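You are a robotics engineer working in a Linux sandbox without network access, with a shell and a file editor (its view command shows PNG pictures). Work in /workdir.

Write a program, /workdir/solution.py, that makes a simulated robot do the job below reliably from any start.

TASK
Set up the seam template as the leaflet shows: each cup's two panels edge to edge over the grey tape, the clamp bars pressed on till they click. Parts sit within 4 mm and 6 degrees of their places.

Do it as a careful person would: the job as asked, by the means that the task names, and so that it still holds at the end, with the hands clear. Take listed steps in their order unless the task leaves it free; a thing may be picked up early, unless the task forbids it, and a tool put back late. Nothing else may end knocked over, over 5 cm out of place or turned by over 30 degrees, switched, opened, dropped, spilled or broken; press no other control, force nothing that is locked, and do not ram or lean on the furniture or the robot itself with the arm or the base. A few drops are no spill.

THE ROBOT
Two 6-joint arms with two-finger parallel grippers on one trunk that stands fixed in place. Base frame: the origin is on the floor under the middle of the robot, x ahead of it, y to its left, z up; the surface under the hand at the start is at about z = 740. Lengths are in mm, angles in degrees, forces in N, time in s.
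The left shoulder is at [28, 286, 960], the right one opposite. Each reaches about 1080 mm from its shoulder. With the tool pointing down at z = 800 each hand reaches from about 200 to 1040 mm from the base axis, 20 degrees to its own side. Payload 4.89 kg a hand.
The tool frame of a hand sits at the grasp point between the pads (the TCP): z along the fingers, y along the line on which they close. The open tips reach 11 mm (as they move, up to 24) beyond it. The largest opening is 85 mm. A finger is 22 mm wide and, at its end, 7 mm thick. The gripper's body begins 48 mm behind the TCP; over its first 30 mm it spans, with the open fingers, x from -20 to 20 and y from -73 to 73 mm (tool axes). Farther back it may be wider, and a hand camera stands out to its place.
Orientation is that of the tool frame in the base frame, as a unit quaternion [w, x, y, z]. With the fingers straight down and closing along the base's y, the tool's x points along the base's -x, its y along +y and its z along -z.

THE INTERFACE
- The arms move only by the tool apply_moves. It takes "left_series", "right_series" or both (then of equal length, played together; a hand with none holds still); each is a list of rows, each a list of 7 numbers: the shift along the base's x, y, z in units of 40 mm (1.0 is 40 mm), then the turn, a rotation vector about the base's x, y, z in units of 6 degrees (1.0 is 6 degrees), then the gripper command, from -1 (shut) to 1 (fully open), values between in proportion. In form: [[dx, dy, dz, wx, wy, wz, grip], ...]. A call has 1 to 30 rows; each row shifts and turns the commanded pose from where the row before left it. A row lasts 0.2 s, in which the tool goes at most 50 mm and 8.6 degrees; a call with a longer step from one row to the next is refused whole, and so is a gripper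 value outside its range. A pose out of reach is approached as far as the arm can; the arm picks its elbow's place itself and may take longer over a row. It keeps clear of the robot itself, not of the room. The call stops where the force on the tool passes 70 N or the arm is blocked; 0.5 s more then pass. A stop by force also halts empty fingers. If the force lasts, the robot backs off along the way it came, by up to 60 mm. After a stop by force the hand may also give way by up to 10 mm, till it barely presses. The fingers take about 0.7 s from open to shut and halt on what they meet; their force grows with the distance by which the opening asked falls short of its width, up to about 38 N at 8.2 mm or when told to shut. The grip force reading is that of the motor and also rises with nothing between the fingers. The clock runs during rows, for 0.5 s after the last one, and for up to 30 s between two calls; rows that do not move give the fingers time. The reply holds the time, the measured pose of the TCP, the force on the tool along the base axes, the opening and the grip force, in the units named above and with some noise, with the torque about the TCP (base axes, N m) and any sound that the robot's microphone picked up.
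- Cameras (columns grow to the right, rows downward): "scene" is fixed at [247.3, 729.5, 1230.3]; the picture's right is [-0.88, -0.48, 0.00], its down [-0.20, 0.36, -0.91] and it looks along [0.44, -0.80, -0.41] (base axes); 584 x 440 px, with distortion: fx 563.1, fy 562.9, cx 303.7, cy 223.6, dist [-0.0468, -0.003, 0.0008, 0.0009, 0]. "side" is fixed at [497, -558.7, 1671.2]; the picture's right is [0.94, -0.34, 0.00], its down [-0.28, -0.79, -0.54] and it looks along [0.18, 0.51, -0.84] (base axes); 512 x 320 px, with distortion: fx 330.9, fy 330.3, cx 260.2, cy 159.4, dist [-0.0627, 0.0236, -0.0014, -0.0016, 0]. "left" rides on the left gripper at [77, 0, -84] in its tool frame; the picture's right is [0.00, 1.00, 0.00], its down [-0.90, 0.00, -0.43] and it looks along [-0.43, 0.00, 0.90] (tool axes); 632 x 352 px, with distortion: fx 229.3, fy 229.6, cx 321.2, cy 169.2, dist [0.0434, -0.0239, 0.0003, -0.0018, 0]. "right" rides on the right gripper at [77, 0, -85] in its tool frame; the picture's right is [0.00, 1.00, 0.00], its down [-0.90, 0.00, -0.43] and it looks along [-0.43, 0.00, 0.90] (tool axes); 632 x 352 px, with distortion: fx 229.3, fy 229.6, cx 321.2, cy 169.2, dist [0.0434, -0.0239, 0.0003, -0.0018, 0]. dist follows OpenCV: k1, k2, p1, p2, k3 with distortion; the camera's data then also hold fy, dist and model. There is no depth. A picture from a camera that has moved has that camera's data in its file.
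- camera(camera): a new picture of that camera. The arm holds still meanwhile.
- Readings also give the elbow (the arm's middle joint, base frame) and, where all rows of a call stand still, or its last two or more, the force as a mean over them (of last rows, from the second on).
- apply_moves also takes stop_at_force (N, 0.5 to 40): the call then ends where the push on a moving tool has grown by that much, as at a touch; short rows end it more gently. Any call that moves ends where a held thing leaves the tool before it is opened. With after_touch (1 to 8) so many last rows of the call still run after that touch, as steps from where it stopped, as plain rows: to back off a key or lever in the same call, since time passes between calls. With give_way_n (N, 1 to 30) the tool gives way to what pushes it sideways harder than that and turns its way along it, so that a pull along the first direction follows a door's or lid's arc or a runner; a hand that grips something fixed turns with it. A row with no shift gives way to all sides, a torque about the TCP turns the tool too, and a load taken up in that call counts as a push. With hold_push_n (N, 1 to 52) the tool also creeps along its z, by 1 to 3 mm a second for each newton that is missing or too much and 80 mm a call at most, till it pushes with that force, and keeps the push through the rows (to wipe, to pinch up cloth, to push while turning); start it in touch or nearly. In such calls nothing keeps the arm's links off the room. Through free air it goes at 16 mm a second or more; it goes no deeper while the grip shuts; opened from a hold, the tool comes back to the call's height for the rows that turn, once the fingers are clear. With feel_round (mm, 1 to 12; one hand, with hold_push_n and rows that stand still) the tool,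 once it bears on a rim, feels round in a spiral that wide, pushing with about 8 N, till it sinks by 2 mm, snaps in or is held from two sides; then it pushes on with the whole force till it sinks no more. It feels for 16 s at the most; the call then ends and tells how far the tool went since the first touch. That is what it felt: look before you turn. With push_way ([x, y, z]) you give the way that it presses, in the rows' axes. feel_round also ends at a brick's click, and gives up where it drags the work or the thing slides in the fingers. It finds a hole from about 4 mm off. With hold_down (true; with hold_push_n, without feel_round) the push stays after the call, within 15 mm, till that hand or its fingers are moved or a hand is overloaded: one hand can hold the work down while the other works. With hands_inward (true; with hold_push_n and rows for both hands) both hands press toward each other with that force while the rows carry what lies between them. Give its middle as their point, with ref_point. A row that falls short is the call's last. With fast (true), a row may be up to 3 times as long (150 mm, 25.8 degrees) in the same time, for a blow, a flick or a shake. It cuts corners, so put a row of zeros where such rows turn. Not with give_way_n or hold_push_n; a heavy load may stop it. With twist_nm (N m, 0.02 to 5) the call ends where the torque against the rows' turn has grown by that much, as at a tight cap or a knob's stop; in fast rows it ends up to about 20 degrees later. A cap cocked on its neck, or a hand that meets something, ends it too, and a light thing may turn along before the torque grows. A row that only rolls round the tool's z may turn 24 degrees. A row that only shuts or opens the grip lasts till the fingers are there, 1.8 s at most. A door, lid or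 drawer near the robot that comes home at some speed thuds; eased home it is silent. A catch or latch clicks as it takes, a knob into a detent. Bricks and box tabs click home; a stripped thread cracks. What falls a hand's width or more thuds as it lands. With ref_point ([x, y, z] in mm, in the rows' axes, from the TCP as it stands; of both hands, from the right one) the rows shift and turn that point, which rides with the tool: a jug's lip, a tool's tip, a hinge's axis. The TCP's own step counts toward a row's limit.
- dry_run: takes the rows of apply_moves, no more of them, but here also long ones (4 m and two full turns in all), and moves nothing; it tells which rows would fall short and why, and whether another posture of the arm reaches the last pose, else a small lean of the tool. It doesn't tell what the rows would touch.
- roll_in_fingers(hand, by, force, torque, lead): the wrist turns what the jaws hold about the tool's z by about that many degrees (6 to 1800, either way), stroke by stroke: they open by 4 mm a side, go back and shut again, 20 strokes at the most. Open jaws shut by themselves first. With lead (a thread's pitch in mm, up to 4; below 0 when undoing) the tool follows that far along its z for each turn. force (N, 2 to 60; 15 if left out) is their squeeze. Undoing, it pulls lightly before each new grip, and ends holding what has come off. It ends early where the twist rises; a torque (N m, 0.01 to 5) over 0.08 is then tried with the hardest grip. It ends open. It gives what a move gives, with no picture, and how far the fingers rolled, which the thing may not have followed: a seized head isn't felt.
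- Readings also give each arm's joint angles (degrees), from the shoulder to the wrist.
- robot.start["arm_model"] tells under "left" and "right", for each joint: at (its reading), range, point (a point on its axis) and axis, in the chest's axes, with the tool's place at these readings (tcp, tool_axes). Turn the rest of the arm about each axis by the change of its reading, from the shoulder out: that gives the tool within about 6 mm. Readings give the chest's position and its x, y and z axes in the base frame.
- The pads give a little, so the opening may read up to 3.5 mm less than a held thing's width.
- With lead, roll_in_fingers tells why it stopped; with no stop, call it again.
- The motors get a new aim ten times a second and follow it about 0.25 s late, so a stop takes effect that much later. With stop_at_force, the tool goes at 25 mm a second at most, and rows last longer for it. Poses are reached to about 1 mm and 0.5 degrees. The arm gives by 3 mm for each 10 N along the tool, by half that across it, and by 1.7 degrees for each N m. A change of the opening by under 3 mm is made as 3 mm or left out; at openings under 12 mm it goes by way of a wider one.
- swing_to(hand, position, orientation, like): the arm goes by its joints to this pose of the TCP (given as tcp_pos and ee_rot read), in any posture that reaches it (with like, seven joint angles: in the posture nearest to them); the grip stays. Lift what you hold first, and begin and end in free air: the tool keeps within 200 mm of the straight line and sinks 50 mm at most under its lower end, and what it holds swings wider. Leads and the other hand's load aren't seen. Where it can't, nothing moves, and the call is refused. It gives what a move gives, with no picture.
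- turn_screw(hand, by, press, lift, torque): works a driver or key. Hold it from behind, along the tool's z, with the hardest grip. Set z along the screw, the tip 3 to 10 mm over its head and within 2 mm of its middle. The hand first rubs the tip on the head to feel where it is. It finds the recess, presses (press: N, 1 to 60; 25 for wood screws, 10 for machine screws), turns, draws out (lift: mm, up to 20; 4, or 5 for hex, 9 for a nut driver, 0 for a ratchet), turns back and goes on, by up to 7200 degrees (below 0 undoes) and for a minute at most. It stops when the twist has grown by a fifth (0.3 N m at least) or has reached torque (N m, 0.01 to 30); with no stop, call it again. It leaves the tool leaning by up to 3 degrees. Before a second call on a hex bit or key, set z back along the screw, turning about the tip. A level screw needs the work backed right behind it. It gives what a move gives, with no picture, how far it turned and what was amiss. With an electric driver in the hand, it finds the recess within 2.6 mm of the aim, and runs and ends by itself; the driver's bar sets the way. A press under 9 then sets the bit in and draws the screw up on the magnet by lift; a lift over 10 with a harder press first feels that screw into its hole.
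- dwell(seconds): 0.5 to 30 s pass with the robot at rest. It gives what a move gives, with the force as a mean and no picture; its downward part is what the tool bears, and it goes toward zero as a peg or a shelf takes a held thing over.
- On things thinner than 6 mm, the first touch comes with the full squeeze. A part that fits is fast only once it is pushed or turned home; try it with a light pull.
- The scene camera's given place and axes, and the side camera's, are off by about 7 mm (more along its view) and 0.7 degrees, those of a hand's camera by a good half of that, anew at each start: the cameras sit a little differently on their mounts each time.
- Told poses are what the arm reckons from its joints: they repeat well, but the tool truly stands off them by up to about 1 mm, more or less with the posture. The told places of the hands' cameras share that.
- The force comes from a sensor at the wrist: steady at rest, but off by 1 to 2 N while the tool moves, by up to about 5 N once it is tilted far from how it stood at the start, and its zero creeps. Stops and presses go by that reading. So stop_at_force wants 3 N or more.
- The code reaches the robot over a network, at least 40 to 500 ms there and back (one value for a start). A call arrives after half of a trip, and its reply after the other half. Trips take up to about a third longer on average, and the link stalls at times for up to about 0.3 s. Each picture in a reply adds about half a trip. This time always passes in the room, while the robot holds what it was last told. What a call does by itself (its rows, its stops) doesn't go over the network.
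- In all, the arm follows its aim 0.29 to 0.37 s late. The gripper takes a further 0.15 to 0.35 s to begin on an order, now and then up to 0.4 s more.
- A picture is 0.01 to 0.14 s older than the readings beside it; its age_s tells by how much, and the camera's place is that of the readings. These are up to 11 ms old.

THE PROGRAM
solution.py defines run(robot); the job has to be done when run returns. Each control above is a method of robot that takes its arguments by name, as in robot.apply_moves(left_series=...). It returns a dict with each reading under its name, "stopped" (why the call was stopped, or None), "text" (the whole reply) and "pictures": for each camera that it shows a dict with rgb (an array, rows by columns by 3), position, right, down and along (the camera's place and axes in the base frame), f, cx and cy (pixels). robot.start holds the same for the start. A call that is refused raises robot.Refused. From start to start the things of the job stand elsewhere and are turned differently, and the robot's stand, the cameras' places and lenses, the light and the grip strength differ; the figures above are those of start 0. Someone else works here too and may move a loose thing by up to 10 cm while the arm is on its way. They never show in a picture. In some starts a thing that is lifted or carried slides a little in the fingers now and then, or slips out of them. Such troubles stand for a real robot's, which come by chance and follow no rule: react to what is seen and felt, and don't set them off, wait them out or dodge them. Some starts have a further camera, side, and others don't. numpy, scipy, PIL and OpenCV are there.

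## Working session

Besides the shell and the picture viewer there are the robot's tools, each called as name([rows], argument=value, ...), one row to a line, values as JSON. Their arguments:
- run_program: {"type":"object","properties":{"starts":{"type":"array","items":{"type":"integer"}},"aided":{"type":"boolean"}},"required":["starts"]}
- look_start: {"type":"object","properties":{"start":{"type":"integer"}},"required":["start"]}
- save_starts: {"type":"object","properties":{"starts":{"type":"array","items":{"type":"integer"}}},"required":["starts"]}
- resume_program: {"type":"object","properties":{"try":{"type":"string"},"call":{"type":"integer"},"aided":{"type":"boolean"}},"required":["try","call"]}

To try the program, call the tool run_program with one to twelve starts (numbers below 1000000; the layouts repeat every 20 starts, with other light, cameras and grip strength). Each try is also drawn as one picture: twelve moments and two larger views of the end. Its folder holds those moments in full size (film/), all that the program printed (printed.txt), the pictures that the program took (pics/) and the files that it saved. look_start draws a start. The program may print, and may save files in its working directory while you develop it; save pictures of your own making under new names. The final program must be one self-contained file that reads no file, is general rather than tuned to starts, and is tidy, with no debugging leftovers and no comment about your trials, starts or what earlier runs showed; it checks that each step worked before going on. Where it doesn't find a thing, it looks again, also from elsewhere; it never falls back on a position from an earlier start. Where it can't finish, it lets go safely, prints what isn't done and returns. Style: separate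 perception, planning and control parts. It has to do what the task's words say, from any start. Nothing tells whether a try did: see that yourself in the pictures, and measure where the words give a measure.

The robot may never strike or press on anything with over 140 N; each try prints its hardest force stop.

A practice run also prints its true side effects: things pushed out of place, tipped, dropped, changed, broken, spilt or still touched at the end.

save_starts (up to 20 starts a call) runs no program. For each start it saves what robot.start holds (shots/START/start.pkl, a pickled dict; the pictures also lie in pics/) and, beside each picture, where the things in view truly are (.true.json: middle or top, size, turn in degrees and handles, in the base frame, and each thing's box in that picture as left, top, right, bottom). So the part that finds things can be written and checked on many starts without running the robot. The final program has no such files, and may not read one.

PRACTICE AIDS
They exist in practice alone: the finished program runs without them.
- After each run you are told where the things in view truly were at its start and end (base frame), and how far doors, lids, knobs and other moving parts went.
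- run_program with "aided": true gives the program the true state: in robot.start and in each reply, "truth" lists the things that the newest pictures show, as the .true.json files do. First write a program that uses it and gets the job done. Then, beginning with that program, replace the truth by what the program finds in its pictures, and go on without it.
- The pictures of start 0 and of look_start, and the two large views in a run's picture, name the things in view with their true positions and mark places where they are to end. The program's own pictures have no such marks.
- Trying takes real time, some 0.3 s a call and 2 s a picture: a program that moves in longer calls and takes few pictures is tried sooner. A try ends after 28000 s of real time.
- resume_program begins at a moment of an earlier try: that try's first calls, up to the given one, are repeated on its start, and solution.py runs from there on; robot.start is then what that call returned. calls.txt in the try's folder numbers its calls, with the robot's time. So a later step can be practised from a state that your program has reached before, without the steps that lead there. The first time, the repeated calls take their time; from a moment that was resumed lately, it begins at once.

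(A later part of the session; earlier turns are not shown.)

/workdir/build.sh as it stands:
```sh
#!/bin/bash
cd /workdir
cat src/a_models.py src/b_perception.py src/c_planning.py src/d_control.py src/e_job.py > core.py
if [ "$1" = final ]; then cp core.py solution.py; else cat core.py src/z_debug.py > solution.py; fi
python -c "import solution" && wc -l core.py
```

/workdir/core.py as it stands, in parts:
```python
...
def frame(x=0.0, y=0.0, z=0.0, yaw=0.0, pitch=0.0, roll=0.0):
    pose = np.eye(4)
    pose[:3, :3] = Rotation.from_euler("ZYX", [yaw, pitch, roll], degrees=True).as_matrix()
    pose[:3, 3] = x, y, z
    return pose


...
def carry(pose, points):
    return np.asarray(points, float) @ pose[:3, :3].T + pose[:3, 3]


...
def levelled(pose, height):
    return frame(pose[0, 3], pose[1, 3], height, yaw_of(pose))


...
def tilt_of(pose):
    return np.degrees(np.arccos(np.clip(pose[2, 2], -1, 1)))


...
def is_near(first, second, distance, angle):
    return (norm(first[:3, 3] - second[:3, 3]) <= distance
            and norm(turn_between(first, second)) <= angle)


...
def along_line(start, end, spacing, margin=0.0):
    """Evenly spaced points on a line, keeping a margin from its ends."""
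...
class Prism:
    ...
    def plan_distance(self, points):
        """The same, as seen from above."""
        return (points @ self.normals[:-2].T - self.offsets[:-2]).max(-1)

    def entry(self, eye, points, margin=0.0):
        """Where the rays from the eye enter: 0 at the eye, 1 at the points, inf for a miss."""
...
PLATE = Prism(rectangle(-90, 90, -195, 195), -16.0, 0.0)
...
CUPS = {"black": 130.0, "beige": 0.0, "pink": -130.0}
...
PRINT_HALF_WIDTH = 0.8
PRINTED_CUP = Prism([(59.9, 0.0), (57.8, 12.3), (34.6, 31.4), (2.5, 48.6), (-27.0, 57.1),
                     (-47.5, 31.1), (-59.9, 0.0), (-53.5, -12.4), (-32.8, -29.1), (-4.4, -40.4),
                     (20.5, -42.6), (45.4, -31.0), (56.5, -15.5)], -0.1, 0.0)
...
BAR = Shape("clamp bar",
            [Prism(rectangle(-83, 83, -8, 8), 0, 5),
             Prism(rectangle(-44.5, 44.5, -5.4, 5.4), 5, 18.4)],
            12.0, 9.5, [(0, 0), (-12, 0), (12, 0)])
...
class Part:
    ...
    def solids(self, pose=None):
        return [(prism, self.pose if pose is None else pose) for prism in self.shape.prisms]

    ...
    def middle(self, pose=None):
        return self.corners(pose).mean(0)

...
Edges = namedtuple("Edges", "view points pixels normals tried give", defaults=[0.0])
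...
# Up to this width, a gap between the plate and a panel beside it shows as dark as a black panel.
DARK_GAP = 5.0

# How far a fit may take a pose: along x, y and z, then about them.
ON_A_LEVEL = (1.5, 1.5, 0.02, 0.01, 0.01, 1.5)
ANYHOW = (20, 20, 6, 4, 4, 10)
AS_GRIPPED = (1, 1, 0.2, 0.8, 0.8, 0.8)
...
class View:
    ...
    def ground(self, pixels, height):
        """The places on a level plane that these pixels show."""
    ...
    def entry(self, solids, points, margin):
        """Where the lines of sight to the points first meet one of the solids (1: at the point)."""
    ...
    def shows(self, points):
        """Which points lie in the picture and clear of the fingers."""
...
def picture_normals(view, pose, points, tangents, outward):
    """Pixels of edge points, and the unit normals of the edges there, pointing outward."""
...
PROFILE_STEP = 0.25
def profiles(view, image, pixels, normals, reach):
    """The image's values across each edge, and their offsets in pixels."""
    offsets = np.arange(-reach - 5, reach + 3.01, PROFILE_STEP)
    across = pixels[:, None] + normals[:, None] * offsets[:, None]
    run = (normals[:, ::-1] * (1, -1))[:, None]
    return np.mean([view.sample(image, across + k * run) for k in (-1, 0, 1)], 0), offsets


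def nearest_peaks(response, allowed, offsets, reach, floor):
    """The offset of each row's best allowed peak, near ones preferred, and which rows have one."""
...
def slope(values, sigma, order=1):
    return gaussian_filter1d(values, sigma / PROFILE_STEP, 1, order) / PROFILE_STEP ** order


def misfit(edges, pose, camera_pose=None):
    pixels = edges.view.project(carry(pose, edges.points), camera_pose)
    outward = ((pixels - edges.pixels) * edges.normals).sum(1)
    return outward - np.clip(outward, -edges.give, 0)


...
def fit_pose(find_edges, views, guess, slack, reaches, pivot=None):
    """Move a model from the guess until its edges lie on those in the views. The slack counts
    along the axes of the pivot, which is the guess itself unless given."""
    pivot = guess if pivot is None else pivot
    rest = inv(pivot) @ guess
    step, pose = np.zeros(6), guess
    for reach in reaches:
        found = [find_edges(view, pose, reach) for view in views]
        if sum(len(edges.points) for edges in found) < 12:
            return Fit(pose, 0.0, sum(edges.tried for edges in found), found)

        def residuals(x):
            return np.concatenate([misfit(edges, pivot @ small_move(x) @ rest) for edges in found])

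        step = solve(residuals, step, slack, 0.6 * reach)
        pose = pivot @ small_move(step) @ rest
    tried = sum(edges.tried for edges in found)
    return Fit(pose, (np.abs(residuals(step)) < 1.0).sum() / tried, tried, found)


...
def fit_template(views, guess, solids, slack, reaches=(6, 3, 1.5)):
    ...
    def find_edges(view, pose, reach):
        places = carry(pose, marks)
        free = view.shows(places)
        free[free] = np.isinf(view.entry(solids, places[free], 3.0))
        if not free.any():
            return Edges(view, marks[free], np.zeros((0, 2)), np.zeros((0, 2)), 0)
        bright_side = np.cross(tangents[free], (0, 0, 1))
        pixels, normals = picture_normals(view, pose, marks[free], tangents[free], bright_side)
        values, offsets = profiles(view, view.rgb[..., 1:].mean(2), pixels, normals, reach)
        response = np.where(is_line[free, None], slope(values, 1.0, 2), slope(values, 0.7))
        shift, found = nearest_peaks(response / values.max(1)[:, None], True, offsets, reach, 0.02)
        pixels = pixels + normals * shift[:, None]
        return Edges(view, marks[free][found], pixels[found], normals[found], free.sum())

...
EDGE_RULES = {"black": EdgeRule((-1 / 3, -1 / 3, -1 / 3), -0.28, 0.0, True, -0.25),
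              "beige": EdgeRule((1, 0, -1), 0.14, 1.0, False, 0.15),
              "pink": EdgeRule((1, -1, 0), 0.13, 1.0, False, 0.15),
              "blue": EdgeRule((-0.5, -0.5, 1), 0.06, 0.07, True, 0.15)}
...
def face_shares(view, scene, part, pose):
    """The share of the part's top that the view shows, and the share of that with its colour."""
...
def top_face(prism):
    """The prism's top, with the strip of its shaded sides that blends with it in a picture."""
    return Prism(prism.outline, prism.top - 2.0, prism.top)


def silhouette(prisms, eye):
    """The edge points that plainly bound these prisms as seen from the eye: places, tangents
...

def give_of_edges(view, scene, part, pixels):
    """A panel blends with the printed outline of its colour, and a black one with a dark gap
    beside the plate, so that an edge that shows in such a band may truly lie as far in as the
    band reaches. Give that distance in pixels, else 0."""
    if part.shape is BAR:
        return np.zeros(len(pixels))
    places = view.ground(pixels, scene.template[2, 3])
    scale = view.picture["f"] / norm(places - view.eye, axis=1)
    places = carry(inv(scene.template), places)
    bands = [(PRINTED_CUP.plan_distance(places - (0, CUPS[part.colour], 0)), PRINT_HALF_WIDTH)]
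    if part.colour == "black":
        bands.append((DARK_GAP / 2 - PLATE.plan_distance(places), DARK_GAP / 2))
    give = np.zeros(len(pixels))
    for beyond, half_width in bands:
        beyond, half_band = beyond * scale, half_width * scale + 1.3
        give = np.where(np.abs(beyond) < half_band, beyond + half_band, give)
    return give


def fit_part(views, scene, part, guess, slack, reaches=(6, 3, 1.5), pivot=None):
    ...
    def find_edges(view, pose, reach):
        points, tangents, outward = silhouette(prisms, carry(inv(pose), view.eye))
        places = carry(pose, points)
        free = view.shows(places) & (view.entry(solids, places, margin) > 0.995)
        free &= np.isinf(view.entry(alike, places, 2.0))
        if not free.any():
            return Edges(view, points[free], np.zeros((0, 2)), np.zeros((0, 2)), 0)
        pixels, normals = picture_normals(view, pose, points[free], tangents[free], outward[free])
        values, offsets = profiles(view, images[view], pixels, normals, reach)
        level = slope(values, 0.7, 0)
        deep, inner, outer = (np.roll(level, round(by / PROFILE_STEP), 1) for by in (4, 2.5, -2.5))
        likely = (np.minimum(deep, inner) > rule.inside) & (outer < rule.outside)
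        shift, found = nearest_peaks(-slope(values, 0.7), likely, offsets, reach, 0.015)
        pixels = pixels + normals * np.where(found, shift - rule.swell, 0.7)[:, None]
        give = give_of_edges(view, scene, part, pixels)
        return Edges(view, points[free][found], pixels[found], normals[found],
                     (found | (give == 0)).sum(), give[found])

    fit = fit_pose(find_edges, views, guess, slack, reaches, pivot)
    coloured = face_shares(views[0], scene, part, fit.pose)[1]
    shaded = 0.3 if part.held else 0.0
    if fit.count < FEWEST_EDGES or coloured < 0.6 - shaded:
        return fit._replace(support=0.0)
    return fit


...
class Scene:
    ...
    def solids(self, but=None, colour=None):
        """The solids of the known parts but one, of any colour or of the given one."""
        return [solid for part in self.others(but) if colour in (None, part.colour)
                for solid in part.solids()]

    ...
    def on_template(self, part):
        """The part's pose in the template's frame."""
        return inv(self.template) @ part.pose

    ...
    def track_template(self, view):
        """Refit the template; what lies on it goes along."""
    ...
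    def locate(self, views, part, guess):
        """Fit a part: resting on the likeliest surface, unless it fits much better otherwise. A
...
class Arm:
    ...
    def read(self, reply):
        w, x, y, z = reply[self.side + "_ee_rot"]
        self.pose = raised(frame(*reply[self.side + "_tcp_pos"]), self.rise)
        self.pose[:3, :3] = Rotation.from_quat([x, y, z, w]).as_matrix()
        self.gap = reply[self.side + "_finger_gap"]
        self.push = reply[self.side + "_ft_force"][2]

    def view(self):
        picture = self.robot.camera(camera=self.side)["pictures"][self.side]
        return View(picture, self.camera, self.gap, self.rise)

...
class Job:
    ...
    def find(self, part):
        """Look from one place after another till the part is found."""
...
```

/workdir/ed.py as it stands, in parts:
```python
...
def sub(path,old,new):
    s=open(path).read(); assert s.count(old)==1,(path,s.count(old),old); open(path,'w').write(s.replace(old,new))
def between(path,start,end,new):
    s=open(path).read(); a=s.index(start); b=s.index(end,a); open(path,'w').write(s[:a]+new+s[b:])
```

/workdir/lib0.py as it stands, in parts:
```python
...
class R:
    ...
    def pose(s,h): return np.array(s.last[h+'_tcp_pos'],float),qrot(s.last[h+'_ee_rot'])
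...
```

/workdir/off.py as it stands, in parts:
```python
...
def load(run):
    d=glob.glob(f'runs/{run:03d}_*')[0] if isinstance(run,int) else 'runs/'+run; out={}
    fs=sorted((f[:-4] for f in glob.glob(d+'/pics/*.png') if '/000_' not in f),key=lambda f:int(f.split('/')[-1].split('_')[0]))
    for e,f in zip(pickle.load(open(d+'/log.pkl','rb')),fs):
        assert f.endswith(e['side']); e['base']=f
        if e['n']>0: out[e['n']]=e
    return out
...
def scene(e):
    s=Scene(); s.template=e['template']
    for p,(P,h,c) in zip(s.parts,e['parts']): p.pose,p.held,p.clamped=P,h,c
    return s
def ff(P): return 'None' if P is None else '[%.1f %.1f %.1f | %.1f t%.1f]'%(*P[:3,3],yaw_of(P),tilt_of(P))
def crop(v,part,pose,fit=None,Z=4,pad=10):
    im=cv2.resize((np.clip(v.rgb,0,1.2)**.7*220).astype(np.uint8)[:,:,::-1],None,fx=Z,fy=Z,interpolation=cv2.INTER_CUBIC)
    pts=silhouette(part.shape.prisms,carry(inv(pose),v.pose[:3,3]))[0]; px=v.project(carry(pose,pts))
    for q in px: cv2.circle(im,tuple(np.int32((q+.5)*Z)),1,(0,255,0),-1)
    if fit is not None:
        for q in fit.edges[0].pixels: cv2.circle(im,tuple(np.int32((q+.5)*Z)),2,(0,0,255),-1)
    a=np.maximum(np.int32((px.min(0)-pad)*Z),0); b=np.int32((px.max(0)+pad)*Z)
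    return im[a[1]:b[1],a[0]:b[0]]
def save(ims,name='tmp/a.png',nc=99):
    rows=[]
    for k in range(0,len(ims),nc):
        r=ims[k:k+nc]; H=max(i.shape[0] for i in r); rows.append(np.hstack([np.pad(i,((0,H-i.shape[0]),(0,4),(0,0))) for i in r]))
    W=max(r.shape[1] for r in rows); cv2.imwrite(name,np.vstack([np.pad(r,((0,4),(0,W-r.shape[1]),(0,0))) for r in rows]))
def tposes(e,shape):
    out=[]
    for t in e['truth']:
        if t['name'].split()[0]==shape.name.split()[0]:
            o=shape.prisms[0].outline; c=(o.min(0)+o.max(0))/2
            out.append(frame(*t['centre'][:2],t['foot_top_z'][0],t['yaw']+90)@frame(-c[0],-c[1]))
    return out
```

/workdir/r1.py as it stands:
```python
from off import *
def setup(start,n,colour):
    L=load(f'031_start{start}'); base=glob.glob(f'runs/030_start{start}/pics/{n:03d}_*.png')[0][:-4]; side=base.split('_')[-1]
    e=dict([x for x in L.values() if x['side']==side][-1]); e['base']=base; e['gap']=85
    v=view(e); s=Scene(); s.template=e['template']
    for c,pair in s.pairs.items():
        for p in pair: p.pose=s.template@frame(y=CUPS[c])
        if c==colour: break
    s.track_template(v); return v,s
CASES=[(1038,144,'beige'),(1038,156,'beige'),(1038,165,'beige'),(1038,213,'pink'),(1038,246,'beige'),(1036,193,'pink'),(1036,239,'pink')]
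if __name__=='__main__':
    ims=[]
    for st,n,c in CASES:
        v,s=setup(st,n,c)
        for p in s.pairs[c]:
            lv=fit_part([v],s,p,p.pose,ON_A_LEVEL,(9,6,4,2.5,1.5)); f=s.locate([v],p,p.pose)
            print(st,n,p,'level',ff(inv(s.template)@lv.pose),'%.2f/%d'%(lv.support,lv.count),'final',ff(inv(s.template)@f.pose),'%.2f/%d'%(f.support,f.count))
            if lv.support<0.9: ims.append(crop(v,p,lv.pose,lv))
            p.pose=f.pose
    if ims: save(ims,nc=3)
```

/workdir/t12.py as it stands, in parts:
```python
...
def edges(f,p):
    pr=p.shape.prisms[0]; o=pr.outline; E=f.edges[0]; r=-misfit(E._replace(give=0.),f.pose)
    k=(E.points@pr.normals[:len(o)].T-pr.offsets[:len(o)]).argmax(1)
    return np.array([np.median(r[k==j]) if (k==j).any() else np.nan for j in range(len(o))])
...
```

```bash
cd /workdir && cat ed.py && python - <<'EOF'
from ed import *
import re
s=open(B).read()
a=s.index('def give_of_edges'); b=s.index('    fit = fit_pose(find_edges, views, guess, slack, reaches, pivot)')
new='''def band_round(view, scene, part, pixels):
    """A panel blends with the printed outline of its colour, and a black one with a dark gap
    beside the plate: an edge in such a band shows at the band's outer border. For each pixel
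    give how many pixels the band reaches inward and outward from it (0 outside the bands)."""
    inward, outward = np.zeros((2, len(pixels)))
    if part.shape is BAR:
        return inward, outward
    places = view.ground(pixels, scene.template[2, 3])
    scale = view.picture["f"] / norm(places - view.eye, axis=1)
    places = carry(inv(scene.template), places)
    bands = [(PRINTED_CUP.plan_distance(places - (0, CUPS[part.colour], 0)), PRINT_HALF_WIDTH)]
    if part.colour == "black":
        bands.append((DARK_GAP / 2 - PLATE.plan_distance(places), DARK_GAP / 2))
    for beyond, half_width in bands:
        beyond, half_width = beyond * scale, half_width * scale
        within = np.abs(beyond) < half_width + BLUR
        inward = np.where(within, half_width + BLUR + beyond, inward)
        outward = np.where(within, np.maximum(half_width - beyond, 0), outward)
    return inward, outward


def find_outline(view, scene, part, pose, reach):
    """The edges of a part's outline, leaving out where other parts hide it or look like it."""
    rule = EDGE_RULES[part.colour]
    prisms = part.shape.prisms if rule.with_sides else [top_face(part.shape.prisms[0])]
    points, tangents, outward = silhouette(prisms, carry(inv(pose), view.eye))
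    places, margin = carry(pose, points), 0.0 if part.shape is BAR else 2.0
    free = view.shows(places) & (view.entry(scene.solids(part), places, margin) > 0.995)
    free &= np.isinf(view.entry(scene.solids(part, part.colour), places, 2.0))
    if not free.any():
        return no_edges(view)
    pixels, normals = picture_normals(view, pose, points[free], tangents[free], outward[free])
    pixels += LEADK * normals * band_round(view, scene, part, pixels)[1][:, None]
    values, offsets = profiles(view, view.rgb, pixels, normals, reach)
    values = values @ np.float32(rule.mix)
    level = slope(values, 0.7, 0)
    deep, inner, outer = (np.roll(level, round(by / PROFILE_STEP), 1) for by in (4, 2.5, -2.5))
    likely = (np.minimum(deep, inner) > rule.inside) & (outer < rule.outside)
    shift, found = nearest_peaks(-slope(values, 0.7), likely, offsets, reach, 0.015)
    pixels += normals * np.where(found, shift - rule.swell, 0.7)[:, None]
    give = band_round(view, scene, part, pixels)[0]
    return Edges(view, points[free][found], pixels[found], normals[found],
                 (found | (give == 0)).sum(), give[found])


def find_seam(view, scene, part, pose, reach):
    """Where a panel meets its mate, its straight edge shows as a thin dark line."""
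    top = part.shape.prisms[0].top
    points = along_line((-50, 0, top), (50, 0, top), 2.5)
    places = carry(pose, points)
    free = np.isfinite(view.entry(scene.solids(part, part.colour), places, 2.0))
    free &= view.shows(places) & np.isinf(view.entry(scene.solids(part, "blue"), places, 2.0))
    if part.shape is BAR or not free.any() or not SEAMK:
        return no_edges(view)
    away = (0, -np.sign(part.shape.grips[0][1]), 0)
    pixels, normals = picture_normals(view, pose, points[free], np.array([1, 0, 0]), np.array(away))
    values, offsets = profiles(view, view.rgb, pixels, normals, reach)
    values = values.mean(2)
    shift, found = nearest_peaks(slope(values, 1.0, 2) / values.max(1)[:, None], True, offsets,
                                 reach, SEAMF)
    pixels += normals * shift[:, None]
    return Edges(view, points[free][found], pixels[found], normals[found], found.sum(), SEAMG)


def no_edges(view):
    return Edges(view, np.zeros((0, 3)), np.zeros((0, 2)), np.zeros((0, 2)), 0)


import os
BLUR=1.3; LEADK=float(os.environ.get('LEADK',1)); SEAMK=float(os.environ.get('SEAMK',1)); SEAMF=float(os.environ.get('SEAMF',0.01)); SEAMG=float(os.environ.get('SEAMG',1.0))


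def fit_part(views, scene, part, guess, slack, reaches=(6, 3, 1.5), pivot=None):
    def find_edges(view, pose, reach):
        return [find(view, scene, part, pose, reach) for find in (find_outline, find_seam)]

'''
s=s[:a]+new+s[b:]
s=s.replace("found = [find_edges(view, pose, reach) for view in views]","found = [edges for view in views for edges in find_edges(view, pose, reach)]")
s=s.replace("return Edges(view, marks[free], np.zeros((0, 2)), np.zeros((0, 2)), 0)","return []")
s=s.replace("return Edges(view, marks[free][found], pixels[found], normals[found], free.sum())","return [Edges(view, marks[free][found], pixels[found], normals[found], free.sum())]")
open(B,'w').write(s)
EOF
./build.sh; export OMP_NUM_THREADS=1; echo LEAD; SEAMK=0 python seameval.py lead; echo BOTH; python seameval.py both
```

```text
A,B,C,D,E,Z=['/workdir/src/'+n for n in('a_models.py','b_perception.py','c_planning.py','d_control.py','e_job.py','z_debug.py')]
def sub(path,old,new):
    s=open(path).read(); assert s.count(old)==1,(path,s.count(old),old); open(path,'w').write(s.replace(old,new))
def between(path,start,end,new):
    s=open(path).read(); a=s.index(start); b=s.index(end,a); open(path,'w').write(s[:a]+new+s[b:])
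1946 core.py
LEAD
black wide dx -0.42±0.37 max 1.5 dy -0.12±0.47 max 1.4 yaw±0.36 aloft 0 weak 0 sup<.9 0 mincount 41.0
black slim dx -0.46±0.40 max 1.5 dy 0.16±0.41 max 1.0 yaw±0.40 aloft 0 weak 0 sup<.9 0 mincount 40.0
   gap err [-1.56 -1.26 -0.39  0.2   1.11] gap>1.04 while shut 1
beige wide dx -0.52±0.38 max 1.3 dy -0.36±0.46 max 1.5 yaw±0.37 aloft 0 weak 1 sup<.9 1 mincount 6.0
beige slim dx -0.64±0.41 max 1.5 dy 0.46±0.31 max 1.1 yaw±0.45 aloft 0 weak 0 sup<.9 1 mincount 57.0
   gap err [-2.13 -1.79 -1.04 -0.5   0.81] gap>1.04 while shut 0
pink wide dx -0.49±0.46 max 1.7 dy -0.53±0.45 max 1.6 yaw±0.39 aloft 0 weak 0 sup<.9 0 mincount 60.0
pink slim dx -0.66±0.42 max 1.9 dy 0.28±0.44 max 1.1 yaw±0.41 aloft 0 weak 0 sup<.9 0 mincount 55.0
   gap err [-2.05 -1.7  -1.02 -0.36  0.09] gap>1.04 while shut 0
1038 144 beige [-1.4 -0.2 -0.0 | -0.0 t0.0] 1.00/64 [-0.4 1.3 -0.0 | 0.1 t0.0] 1.00/57
1038 156 beige [-1.6 -0.3 -0.0 | -0.1 t0.0] 1.00/64 [-0.2 1.5 -0.0 | -0.1 t0.0] 1.00/64
1038 165 beige [-1.6 1.4 -0.0 | 0.5 t0.0] 1.00/66 [-0.2 2.3 -0.0 | 0.3 t0.0] 1.00/64
1038 213 pink [-1.2 -0.2 -0.0 | 0.0 t0.0] 1.00/64 [-0.5 1.5 -0.0 | -0.3 t0.0] 1.00/63
1038 246 beige [-1.5 -0.3 -0.0 | -0.0 t0.0] 1.00/64 [-0.4 1.9 -0.0 | 0.3 t0.0] 1.00/64
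1036 193 pink [-0.4 -1.5 -0.0 | 0.7 t0.0] 0.93/59 [-1.2 0.2 -0.0 | 0.0 t0.0] 1.00/64
1036 239 pink [-3.4 0.4 5.0 | 0.5 t0.0] 0.89/66 [0.1 2.5 -0.0 | 0.8 t0.0] 1.00/63
BOTH
black wide dx -0.61±0.50 max 1.9 dy 0.47±0.34 max 1.4 yaw±0.40 aloft 0 weak 0 sup<.9 2 mincount 70.0
black slim dx -0.60±0.50 max 3.6 dy -0.12±0.38 max 1.4 yaw±0.34 aloft 1 weak 0 sup<.9 0 mincount 73.0
   gap err [-0.97  0.11  0.43  0.72  1.12] gap>1.04 while shut 1
beige wide dx -0.35±0.59 max 2.0 dy 0.17±0.37 max 1.2 yaw±0.29 aloft 2 weak 1 sup<.9 2 mincount 22.0
beige slim dx -0.52±0.52 max 2.1 dy 0.02±0.29 max 0.8 yaw±0.30 aloft 0 weak 0 sup<.9 0 mincount 63.0
   gap err [-1.06 -0.38 -0.1   0.16  0.68] gap>1.04 while shut 0
pink wide dx -0.36±0.62 max 2.4 dy -0.01±0.39 max 1.0 yaw±0.29 aloft 3 weak 0 sup<.9 1 mincount 91.0
pink slim dx -0.61±0.69 max 5.8 dy -0.12±0.34 max 1.1 yaw±0.29 aloft 1 weak 0 sup<.9 0 mincount 94.0
   gap err [-1.05 -0.37 -0.04  0.31  0.57] gap>1.04 while shut 0
1038 144 beige [-2.4 0.8 -0.0 | 0.1 t0.0] 1.00/106 [-0.1 0.9 -0.0 | 0.0 t0.0] 1.00/100
1038 156 beige [-2.2 1.1 -0.0 | 0.2 t0.0] 1.00/101 [0.2 1.1 -0.0 | 0.3 t0.0] 0.99/101
1038 165 beige [-2.2 1.8 -0.0 | 0.5 t0.0] 0.96/98 [0.1 2.0 -0.0 | 0.7 t0.0] 0.94/97
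1038 213 pink [-2.6 1.0 -0.0 | -0.1 t0.0] 1.00/106 [-0.0 1.0 -0.0 | -0.2 t0.0] 1.00/106
1038 246 beige [-2.4 1.4 -0.0 | 0.2 t0.0] 1.00/103 [-0.2 1.5 -0.0 | -0.1 t0.0] 0.95/102
1036 193 pink [-1.2 -0.1 -0.0 | 0.2 t0.0] 1.00/104 [-1.5 -0.6 -0.0 | 0.4 t0.0] 1.00/107
1036 239 pink [-0.8 2.2 -0.0 | 0.5 t0.0] 0.70/108 [0.1 2.3 -0.0 | 0.2 t0.0] 1.00/106
```

```bash
cd /workdir && cat > r2.py <<'EOF'
from r1 import *
ims=[]
v,s=setup(1036,239,'pink'); w,sl=s.pairs['pink']
for y in (0,1.5,2.5):
    g=s.template@frame(y=-130+y); sl.pose=g
    lv=fit_part([v],s,w,g,ON_A_LEVEL,(9,6,4,2.5,1.5)); print(ff(inv(s.template)@lv.pose),lv.support,lv.count); ims.append(crop(v,w,lv.pose,lv))
cases=pickle.load(open('seams.pkl','rb')); R=np.load('tmp/seam_lead.npy')
for k in np.where((R[:,5]<.9)|(R[:,12]<.9))[0]:
    e=cases[k]; print(e['run'],e['n'],R[k]); v=view(e); s=scene(e); s.track_template(v)
    for p in s.pairs[e['colour']]:
        lv=fit_part([v],s,p,p.pose,ON_A_LEVEL,(9,6,4,2.5,1.5))
        if lv.support<.9: ims.append(crop(v,p,lv.pose,lv if lv.edges else None))
save(ims,nc=3)
EOF
SEAMK=0 python r2.py
```

```text
[-0.7 -127.9 -0.0 | 0.7 t0.0] 0.7333333333333333 90
[-0.7 -127.9 -0.0 | 0.8 t0.0] 1.0 65
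[-0.7 -127.9 -0.0 | 0.8 t0.0] 1.0 65
018_start47 138 [-0.27 -0.64  0.    0.    0.51  0.    6.   -0.8   0.13  0.    0.    0.05  1.   57.   -0.79  0.  ]
019_start40 370 [-0.65  0.16 -0.    0.    0.08  0.92 65.   -1.55  0.66 -0.    0.   -0.22  0.88 60.   -0.43  0.14]
```

View /workdir/tmp/a.png

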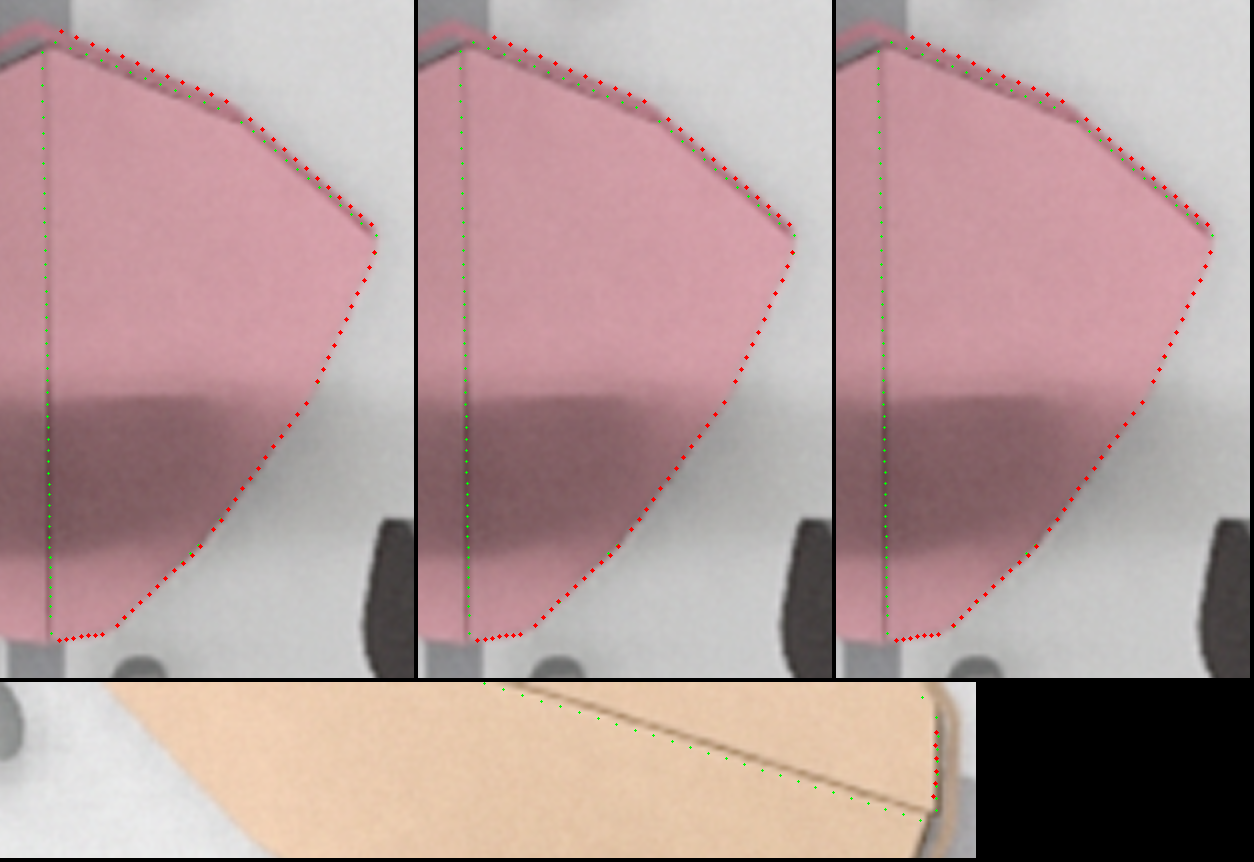

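```bash
cd /workdir && python - <<'EOF'
from ed import *
sub(B,"    return outward - np.clip(outward, -edges.give, 0)","    within = np.clip(outward, -edges.give, 0)\n    return outward - within + PK * (within + PC * edges.give)")
sub(B,"BLUR=1.3;","PK=float(os.environ.get('PK',0)); PC=float(os.environ.get('PC',0.5)); BLUR=1.3;")
EOF
./build.sh; export OMP_NUM_THREADS=1; for cfg in "0 0.25 0.5" "0 0.25 0.25" "0 0.4 0.3"; do set -- $cfg; echo "== seam $1 k $2 c $3"; SEAMK=$1 PK=$2 PC=$3 python seameval.py x | cut -c1-125 | head -13; done
```

```text
1947 core.py
== seam 0 k 0.25 c 0.5
black wide dx -1.01±0.62 max 3.3 dy -0.38±0.53 max 3.1 yaw±0.77 aloft 3 weak 0 sup<.9 0 mincount 40.0
black slim dx -0.58±0.76 max 3.7 dy 0.15±0.41 max 1.1 yaw±0.70 aloft 0 weak 0 sup<.9 0 mincount 40.0
   gap err [-3.15 -1.41 -0.61  0.07  0.4 ] gap>1.04 while shut 0
beige wide dx -0.94±0.79 max 4.1 dy -0.54±0.52 max 2.8 yaw±0.62 aloft 2 weak 1 sup<.9 2 mincount 6.0
beige slim dx -1.12±1.03 max 5.1 dy 0.44±0.43 max 1.9 yaw±0.89 aloft 4 weak 0 sup<.9 2 mincount 57.0
   gap err [-3.65 -1.97 -1.24 -0.45  0.16] gap>1.04 while shut 0
pink wide dx -1.19±1.24 max 5.3 dy -0.87±0.71 max 3.9 yaw±0.54 aloft 15 weak 0 sup<.9 0 mincount 53.0
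pink slim dx -1.19±1.19 max 5.8 dy 0.12±0.58 max 1.4 yaw±1.06 aloft 2 weak 0 sup<.9 0 mincount 53.0
   gap err [-4.15 -2.78 -1.06 -0.05  0.2 ] gap>1.04 while shut 0
1038 144 beige [-2.5 -0.3 -0.0 | 0.0 t0.0] 1.00/64 [-0.5 1.4 -0.0 | 0.1 t0.0] 0.98/57
1038 156 beige [-2.4 -0.2 -0.0 | 0.1 t0.0] 1.00/64 [-0.4 1.6 -0.0 | -0.0 t0.0] 1.00/55
1038 165 beige [-2.1 0.2 -0.0 | 0.8 t0.0] 0.94/65 [-0.3 2.3 -0.0 | 0.4 t0.0] 0.95/63
1038 213 pink [-2.4 -0.3 -0.0 | 0.2 t0.0] 1.00/64 [-1.5 -0.0 0.0 | 1.6 t0.0] 1.00/64
== seam 0 k 0.25 c 0.25
black wide dx -0.98±0.79 max 3.6 dy 0.28±0.51 max 1.6 yaw±0.72 aloft 2 weak 0 sup<.9 0 mincount 40.0
black slim dx -0.74±0.94 max 5.1 dy -0.00±0.46 max 1.6 yaw±0.81 aloft 4 weak 0 sup<.9 5 mincount 40.0
   gap err [-2.   -0.71  0.13  0.88  1.36] gap>1.04 while shut 4
beige wide dx -1.01±1.23 max 5.3 dy -0.27±0.59 max 1.9 yaw±0.46 aloft 8 weak 1 sup<.9 1 mincount 6.0
beige slim dx -1.07±0.96 max 5.4 dy 0.17±0.50 max 1.7 yaw±1.11 aloft 4 weak 0 sup<.9 2 mincount 57.0
   gap err [-2.54 -1.86 -0.65  0.4   1.76] gap>1.04 while shut 1
pink wide dx -1.37±1.66 max 5.6 dy -0.63±0.62 max 2.1 yaw±0.45 aloft 19 weak 0 sup<.9 0 mincount 52.0
pink slim dx -1.38±1.48 max 6.7 dy -0.19±0.89 max 2.6 yaw±1.19 aloft 9 weak 0 sup<.9 0 mincount 57.0
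   gap err [-3.97 -2.21 -0.61  0.84  2.06] gap>1.04 while shut 4
1038 144 beige [-2.6 0.5 -0.0 | 0.2 t0.0] 1.00/66 [-0.4 1.4 -0.0 | 0.1 t0.0] 1.00/58
1038 156 beige [-2.5 0.7 -0.0 | 0.2 t0.0] 1.00/66 [-0.4 1.4 -0.0 | -0.4 t0.0] 1.00/65
1038 165 beige [-2.1 1.1 -0.0 | 0.8 t0.0] 0.97/68 [-0.2 2.3 -0.0 | 0.3 t0.0] 1.00/64
1038 213 pink [-2.5 0.6 -0.0 | 0.4 t0.0] 1.00/66 [-3.3 0.2 4.8 | 1.0 t4.3] 1.00/66
== seam 0 k 0.4 c 0.3
black wide dx -1.15±0.89 max 3.8 dy 0.14±0.55 max 2.0 yaw±0.78 aloft 7 weak 0 sup<.9 1 mincount 40.0
black slim dx -0.98±1.28 max 5.5 dy -0.00±0.54 max 1.5 yaw±1.02 aloft 11 weak 0 sup<.9 19 mincount 38.0
   gap err [-2.36 -1.15  0.06  0.77  1.36] gap>1.04 while shut 2
beige wide dx -1.18±1.39 max 5.1 dy -0.44±0.60 max 2.1 yaw±0.52 aloft 14 weak 1 sup<.9 3 mincount 6.0
beige slim dx -1.45±1.38 max 6.5 dy 0.19±0.63 max 2.1 yaw±1.26 aloft 13 weak 0 sup<.9 9 mincount 55.0
   gap err [-3.51 -2.59 -0.82  0.36  0.88] gap>1.04 while shut 0
pink wide dx -1.51±1.70 max 5.4 dy -0.77±0.70 max 2.4 yaw±0.50 aloft 23 weak 0 sup<.9 1 mincount 52.0
pink slim dx -2.13±1.81 max 7.0 dy -0.23±0.92 max 2.4 yaw±1.14 aloft 23 weak 0 sup<.9 7 mincount 59.0
   gap err [-2.48 -2.34 -0.69  1.    1.85] gap>1.04 while shut 3
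1038 144 beige [-2.6 0.3 -0.0 | 0.2 t0.0] 1.00/66 [-0.5 1.4 -0.0 | 0.0 t0.0] 0.98/58
1038 156 beige [-2.5 0.5 -0.0 | 0.2 t0.0] 1.00/66 [-0.4 1.5 -0.0 | -0.3 t0.0] 1.00/65
1038 165 beige [-2.3 0.8 -0.0 | 0.5 t0.0] 0.94/66 [-0.3 2.3 -0.0 | 0.3 t0.0] 1.00/63
1038 213 pink [-2.5 0.5 -0.0 | 0.4 t0.0] 1.00/66 [-2.0 -0.6 -0.0 | 1.1 t0.0] 0.94/65
```

```bash
cd /workdir && cp src_v6/b_perception.py src/b_perception.py && python - <<'EOF'
from ed import *
between(B,'def give_of_edges','def fit_part','''def band_round(view, scene, part, pixels):
    """A panel blends with the printed outline of its colour, and a black one with a dark gap
    beside the plate: an edge anywhere in such a band shows at the band's outer border. Give how
    many pixels the band reaches inward and outward from each pixel (0 outside the bands)."""
    inward, outward = np.zeros((2, len(pixels)))
    if part.shape is BAR:
        return inward, outward
    places = view.ground(pixels, scene.template[2, 3])
    scale = view.picture["f"] / norm(places - view.eye, axis=1)
    places = carry(inv(scene.template), places)
    bands = [(PRINTED_CUP.plan_distance(places - (0, CUPS[part.colour], 0)), PRINT_HALF_WIDTH)]
    if part.colour == "black":
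        bands.append((DARK_GAP / 2 - PLATE.plan_distance(places), DARK_GAP / 2))
    for beyond, half_width in bands:
        beyond, half_width = beyond * scale, half_width * scale
        within = np.abs(beyond) < half_width + BLUR
        inward = np.where(within, half_width + BLUR + beyond, inward)
        outward = np.where(within, np.maximum(half_width - beyond, 0), outward)
    return inward, outward


''')
sub(B,"""        values, offsets = profiles(view, images[view], pixels, normals, reach)
""","""        pixels = pixels + normals * band_round(view, scene, part, pixels)[1][:, None]
        values, offsets = profiles(view, images[view], pixels, normals, reach)
""")
sub(B,"give = give_of_edges(view, scene, part, pixels)","give = band_round(view, scene, part, pixels)[0]")
sub(B,"""DARK_GAP = 5.0
""","""DARK_GAP = 5.0

# Edges that are nearer to each other than so many pixels show as one.
BLUR = 1.3
""")
EOF
./build.sh; cat > paneleval.py <<'EOF'
from off import *
import os
from multiprocessing import Pool
def runs(): return [d[5:] for d in sorted(glob.glob('runs/0*_start*')) if os.path.exists(d+'/log.pkl') and d[5:8] in('020','022','026','027','028','031')]
def one(run):
    out=[]
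    try: L=load(run)
    except Exception: return out
    for n,e in L.items():
        if not e.get('truth') or e['template'] is None or not os.path.exists(e['base']+'.json') or n<44: continue
        v=view(e); s=scene(e); s.track_template(v)
        for i,p in enumerate(s.parts[:6]):
            if p.pose is None or p.held or p.clamped or tilt_of(p.pose)>3: continue
            sight=v.eye-p.middle()
            if norm(sight)>200 or sight[2]<norm(sight[:2]) or face_shares(v,s,p,p.pose)[0]<.65: continue
            T=[t for t in tposes(e,p.shape) if is_near(t,p.pose,6,8) and abs(t[2,3]-p.pose[2,3])<1.5]
            if not T: continue
            f=s.locate([v],p,p.pose); d=p.middle(f.pose)-p.middle(T[0]); q=p.middle(s.on_template(p))
            out.append((run,n,i,*d,tilt_of(f.pose),f.support,f.count,q[0],q[1]))
    return out
if __name__=='__main__':
    cv2.setNumThreads(1)
    with Pool(2) as P: R=sum(P.map(one,runs(),1),[])
    pickle.dump(R,open('tmp/pe_%s.pkl'%sys.argv[1],'wb'))
    A=np.array([r[3:] for r in R]); e=norm(A[:,:2],axis=1)
    print(len(A),'err pct',np.percentile(e,[50,90,99,100]),'aloft',((abs(A[:,2])>1.5)|(A[:,3]>.2)).sum(),'weak',(A[:,4]<.75).sum(),'err>3',(e>3).sum())
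EOF
export OMP_NUM_THREADS=1; time python paneleval.py new; cp core.py tmp/core_new.py; cp final_v2.py core.py; python paneleval.py old; cp tmp/core_new.py core.py
```

```text
1921 core.py
2509 err pct [1.   1.97 3.12 5.98] aloft 73 weak 17 err>3 36
2509 err pct [1.02 2.03 4.49 7.  ] aloft 120 weak 44 err>3 53
real	3m57.130s
user	7m35.728s
sys	0m3.166s
```

```bash
cd /workdir && python - <<'EOF'
import pickle,numpy as np
from collections import Counter
N={r[:3]:np.array(r[3:]) for r in pickle.load(open('tmp/pe_new.pkl','rb'))}; O={r[:3]:np.array(r[3:]) for r in pickle.load(open('tmp/pe_old.pkl','rb'))}
bad=lambda a: abs(a[2])>1.5 or a[3]>.2 or a[4]<.75 or np.hypot(*a[:2])>3
np.set_printoptions(precision=1,suppress=True,linewidth=200)
print('fixed',sum(bad(O[k]) and not bad(N[k]) for k in N),'broken',sum(bad(N[k]) and not bad(O[k]) for k in N),'both',sum(bad(N[k]) and bad(O[k]) for k in N))
for k in N:
    if bad(N[k]) and not bad(O[k]): print(k,N[k],O[k][:6])
print(Counter((k[0],k[2]) for k in N if bad(N[k]) and bad(O[k])).most_common(12))
print(Counter(('on cup' if abs(N[k][6])<12 and abs(N[k][7])<170 else 'else',k[2]) for k in N if bad(N[k])))
EOF
```

```text
fixed 87 broken 22 both 82
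('020_start54', 232, 4) [   1.3    2.3   -2.4    1.5    1.   110.     3.9 -107.3] [  1.3   1.3  -0.    0.    1.  111. ]
('020_start55', 438, 3) [ -3.3  -0.1   5.    0.    0.9  36.    3.5 -19.1] [ 1.3 -0.4 -0.   0.   0.9 34. ]
('022_start62', 91, 0) [  1.4  -0.2   0.    0.    0.   14.    1.8 154.2] [ 1.2 -0.4 -0.   0.   1.  31. ]
('022_start62', 115, 0) [  1.3  -0.1   0.    0.    0.   14.    1.8 154.2] [ 1.1 -0.3 -0.   0.   1.  33. ]
('022_start62', 130, 0) [  1.1   0.    0.    0.    0.   18.    1.8 154.2] [ 0.9 -0.3 -0.   0.   1.  35. ]
('022_start62', 160, 0) [  0.9  -0.4   0.    0.    0.   16.    1.8 154.2] [ 0.9 -0.4 -0.   0.   1.  35. ]
('022_start65', 291, 0) [  0.   -0.3   0.    0.    0.   23.    2.2 155.8] [ 0.1 -0.6  0.   0.   1.  37. ]
('022_start65', 301, 0) [ -0.   -0.2   0.    0.    0.   22.    2.2 155.8] [ 0.  -0.5  0.   0.   1.  36. ]
('022_start65', 306, 0) [  0.2  -0.4   0.    0.    0.   15.    2.2 155.8] [ 0.5 -0.6  0.   0.   1.  25. ]
('022_start65', 340, 0) [ -0.1  -0.3   0.    0.    0.   19.    2.2 155.8] [ 0.1 -0.5  0.   0.   1.  26. ]
('026_start1010', 181, 5) [  -5.6    2.2    5.     0.     1.    65.     4.  -150.3] [-0.4  0.8 -0.   0.   1.  51. ]
('026_start1011', 183, 3) [  1.5   2.7   0.    0.    1.   44.    4.  -21.5] [ 0.8  2.9  0.   0.   1.  46. ]
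('027_start72', 99, 0) [  0.5   0.9   1.1   3.1   1.   71.    2.2 152.7] [ 0.6  1.1  0.   0.   1.  61. ]
('027_start76', 173, 0) [  1.1  -0.7   0.    0.    0.   18.    1.6 154.2] [ 1.1 -0.6 -0.   0.   1.  34. ]
('027_start76', 185, 0) [ -1.3   0.5   5.    0.    1.   28.    1.6 154.2] [ 0.9 -0.6 -0.   0.   1.  47. ]
('028_start79', 450, 4) [   2.9    0.8    0.     0.     1.    43.     2.8 -105.4] [ 2.1 -0.1 -0.   0.   0.9 35. ]
('028_start81', 58, 0) [  0.4  -1.2   0.    0.    0.   24.    1.3 152.2] [ 0.5 -1.3 -0.   0.   1.  27. ]
('028_start82', 417, 5) [   2.2   -3.2   -2.6    2.1    0.9   68.     3.9 -148.9] [-0.7 -0.  -0.   0.   1.  37. ]
('028_start83', 438, 5) [  -3.     0.9   -0.     0.     1.    63.     4.  -150.3] [-2.1  0.7 -0.   0.   0.9 54. ]
('028_start83', 547, 5) [   0.2   -1.3   -2.4    1.8    1.    35.     2.9 -148.4] [-1.6  0.8 -0.   0.   1.  27. ]
('031_start1034', 90, 0) [ -3.1  -0.7   3.6   1.4   1.   54.    2.  152.7] [-0.4  0.1  0.   0.   1.  68. ]
('031_start1038', 168, 3) [ -4.8  -1.6   5.    0.    1.   47.    3.9 -20.5] [-1.5  1.3 -0.   0.   1.  50. ]
[(('027_start71', 2), 5), (('020_start59', 3), 4), (('027_start71', 0), 4), (('020_start59', 2), 3), (('027_start70', 4), 3), (('028_start81', 2), 3), (('020_start54', 5), 2), (('020_start55', 4), 2), (('022_start66', 5), 2), (('027_start71', 4), 2), (('027_start72', 5), 2), (('027_start73', 5), 2)]
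Counter({('else', 5): 23, ('on cup', 0): 19, ('on cup', 2): 18, ('on cup', 4): 16, ('on cup', 3): 11, ('else', 3): 7, ('on cup', 5): 5, ('on cup', 1): 2, ('else', 2): 2, ('else', 4): 1})
```

```bash
cd /workdir && python - <<'EOF'
from ed import *
sub(B,"""        pixels = pixels + normals * band_round(view, scene, part, pixels)[1][:, None]
        values, offsets = profiles(view, images[view], pixels, normals, reach)
""","""        spread = band_round(view, scene, part, pixels)[1][:, None] / 2
        pixels, reach = pixels + normals * spread, reach + spread
        values, offsets = profiles(view, images[view], pixels, normals, reach.max())
""")
EOF
./build.sh; cat > cmp.py <<'EOF'
import pickle,numpy as np,sys
from collections import Counter
N={r[:3]:np.array(r[3:]) for r in pickle.load(open('tmp/pe_%s.pkl'%sys.argv[1],'rb'))}; O={r[:3]:np.array(r[3:]) for r in pickle.load(open('tmp/pe_old.pkl','rb'))}
bad=lambda a: abs(a[2])>1.5 or a[3]>.2 or a[4]<.75 or np.hypot(*a[:2])>3
np.set_printoptions(precision=1,suppress=True,linewidth=200)
print('fixed',sum(bad(O[k]) and not bad(N[k]) for k in N),'broken',sum(bad(N[k]) and not bad(O[k]) for k in N),'both',sum(bad(N[k]) and bad(O[k]) for k in N))
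for k in N:
    if bad(N[k]) and not bad(O[k]): print(k,N[k],O[k][:6])
EOF
export OMP_NUM_THREADS=1; python paneleval.py span; python cmp.py span; python seameval.py span | cut -c1-125
```

```text
1922 core.py
2509 err pct [1.   1.97 3.11 5.42] aloft 74 weak 6 err>3 35
fixed 82 broken 7 both 87
('020_start54', 232, 4) [   1.3    2.3   -2.4    1.5    1.   112.     3.9 -107.3] [  1.3   1.3  -0.    0.    1.  111. ]
('020_start55', 438, 3) [ -3.3  -0.1   5.    0.    0.9  37.    3.5 -19.1] [ 1.3 -0.4 -0.   0.   0.9 34. ]
('027_start70', 250, 4) [  -0.4    4.9    5.     0.     0.9   69.     2.7 -106.5] [-0.1  0.2 -0.   0.   1.  98. ]
('027_start72', 99, 0) [  0.5   0.9   1.1   3.1   1.   72.    2.2 152.7] [ 0.6  1.1  0.   0.   1.  61. ]
('028_start79', 450, 4) [   2.9    0.8    0.     0.     1.    43.     2.8 -105.4] [ 2.1 -0.1 -0.   0.   0.9 35. ]
('028_start83', 438, 5) [  -3.     0.9   -0.     0.     1.    63.     4.  -150.3] [-2.1  0.7 -0.   0.   0.9 54. ]
('031_start1038', 168, 3) [ -4.8  -1.6   5.    0.    1.   47.    3.9 -20.5] [-1.5  1.3 -0.   0.   1.  50. ]
black wide dx -0.34±0.35 max 1.5 dy -0.30±0.46 max 1.4 yaw±0.35 aloft 0 weak 0 sup<.9 0 mincount 51.0
black slim dx -0.42±0.37 max 1.4 dy 0.22±0.39 max 1.0 yaw±0.39 aloft 0 weak 0 sup<.9 0 mincount 59.0
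   gap err [-1.72 -1.42 -0.72  0.05  0.95] gap>1.04 while shut 0
beige wide dx -0.52±0.38 max 1.3 dy -0.36±0.45 max 1.4 yaw±0.36 aloft 0 weak 1 sup<.9 1 mincount 6.0
beige slim dx -0.67±0.55 max 4.9 dy 0.48±0.34 max 2.0 yaw±0.44 aloft 1 weak 0 sup<.9 1 mincount 57.0
   gap err [-2.75 -1.78 -1.06 -0.55  0.81] gap>1.04 while shut 0
pink wide dx -0.48±0.46 max 1.7 dy -0.53±0.44 max 1.6 yaw±0.37 aloft 0 weak 0 sup<.9 0 mincount 60.0
pink slim dx -0.68±0.45 max 2.0 dy 0.30±0.42 max 1.0 yaw±0.44 aloft 0 weak 0 sup<.9 0 mincount 55.0
   gap err [-1.96 -1.7  -1.03 -0.34  0.08] gap>1.04 while shut 0
1038 144 beige [-1.4 -0.2 -0.0 | -0.0 t0.0] 1.00/64 [-0.4 1.3 -0.0 | 0.1 t0.0] 1.00/60
1038 156 beige [-1.6 -0.3 -0.0 | -0.1 t0.0] 1.00/64 [-0.2 1.5 -0.0 | -0.1 t0.0] 1.00/64
1038 165 beige [-1.6 1.4 -0.0 | 0.5 t0.0] 1.00/66 [-0.2 2.3 -0.0 | 0.3 t0.0] 1.00/64
1038 213 pink [-1.2 -0.2 -0.0 | 0.0 t0.0] 1.00/64 [-0.5 1.5 -0.0 | -0.3 t0.0] 1.00/63
1038 246 beige [-1.6 -0.3 -0.0 | -0.0 t0.0] 1.00/64 [-0.4 1.9 -0.0 | 0.3 t0.0] 1.00/64
1036 193 pink [-0.4 -1.5 -0.0 | 0.7 t0.0] 0.93/59 [-1.2 0.2 -0.0 | 0.0 t0.0] 1.00/63
1036 239 pink [-3.4 0.4 5.0 | 0.5 t0.0] 0.89/66 [0.1 2.5 -0.0 | 0.8 t0.0] 1.00/63
```

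```bash
cd /workdir && cat > r3.py <<'EOF'
from off import *
N={r[:3]:np.array(r[3:]) for r in pickle.load(open('tmp/pe_span.pkl','rb'))}
bad=lambda a: abs(a[2])>1.5 or a[3]>.2 or a[4]<.75 or np.hypot(*a[:2])>3
np.set_printoptions(precision=1,suppress=True,linewidth=200)
ims=[];tot=0; cache={}
for (run,n,i),a in N.items():
    if run not in cache: cache[run]=load(run)
    e=cache[run][n]; c=list(CUPS)[i//2]
    pos=np.array(json.load(open(e['base']+'.json'))['position']); rel=carry(inv(e['template']@frame(y=CUPS[c])),pos)
    if abs(rel[1])>6 or abs(rel[0]+77)>8 or not 140<rel[2]<156 or e['gap']<80: continue
    tot+=1
    if not bad(a): continue
    v=view(e); s=scene(e); s.track_template(v); p=s.parts[i]
    lv=fit_part([v],s,p,levelled(p.pose,756),ON_A_LEVEL,(9,6,4,2.5,1.5))
    print(run,n,i,a,'level',ff(frame(y=-CUPS[c])@inv(s.template)@lv.pose),round(lv.support,2),lv.count)
    ims.append(crop(v,p,lv.pose,lv,Z=3))
print(tot); save(ims[:12],nc=4)
EOF
python r3.py
```

```text
027_start71 241 0 [ -1.5  -0.9   6.    0.    1.   63.    3.5 122.4] level [2.6 -31.3 0.0 | 6.0 t0.0] 0.89 62
027_start72 357 5 [  -3.2    3.1    4.6    5.4    1.    80.     9.2 -225.9] level [4.0 -69.9 -0.0 | 3.8 t0.0] 0.49 90
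027_start74 313 1 [  1.6  -1.6  -4.    1.    1.   67.    3.6 111.2] level [-1.4 2.6 -0.0 | 0.9 t0.0] 0.89 65
028_start83 438 5 [  -3.     0.9   -0.     0.     1.    63.     4.  -150.3] level [-1.7 2.4 -0.0 | 0.1 t0.0] 1.0 63
028_start83 499 5 [  -3.2    0.8   -0.     0.     1.    63.     3.2 -148.4] level [-1.9 2.4 -0.0 | -0.1 t0.0] 1.0 63
1054
```

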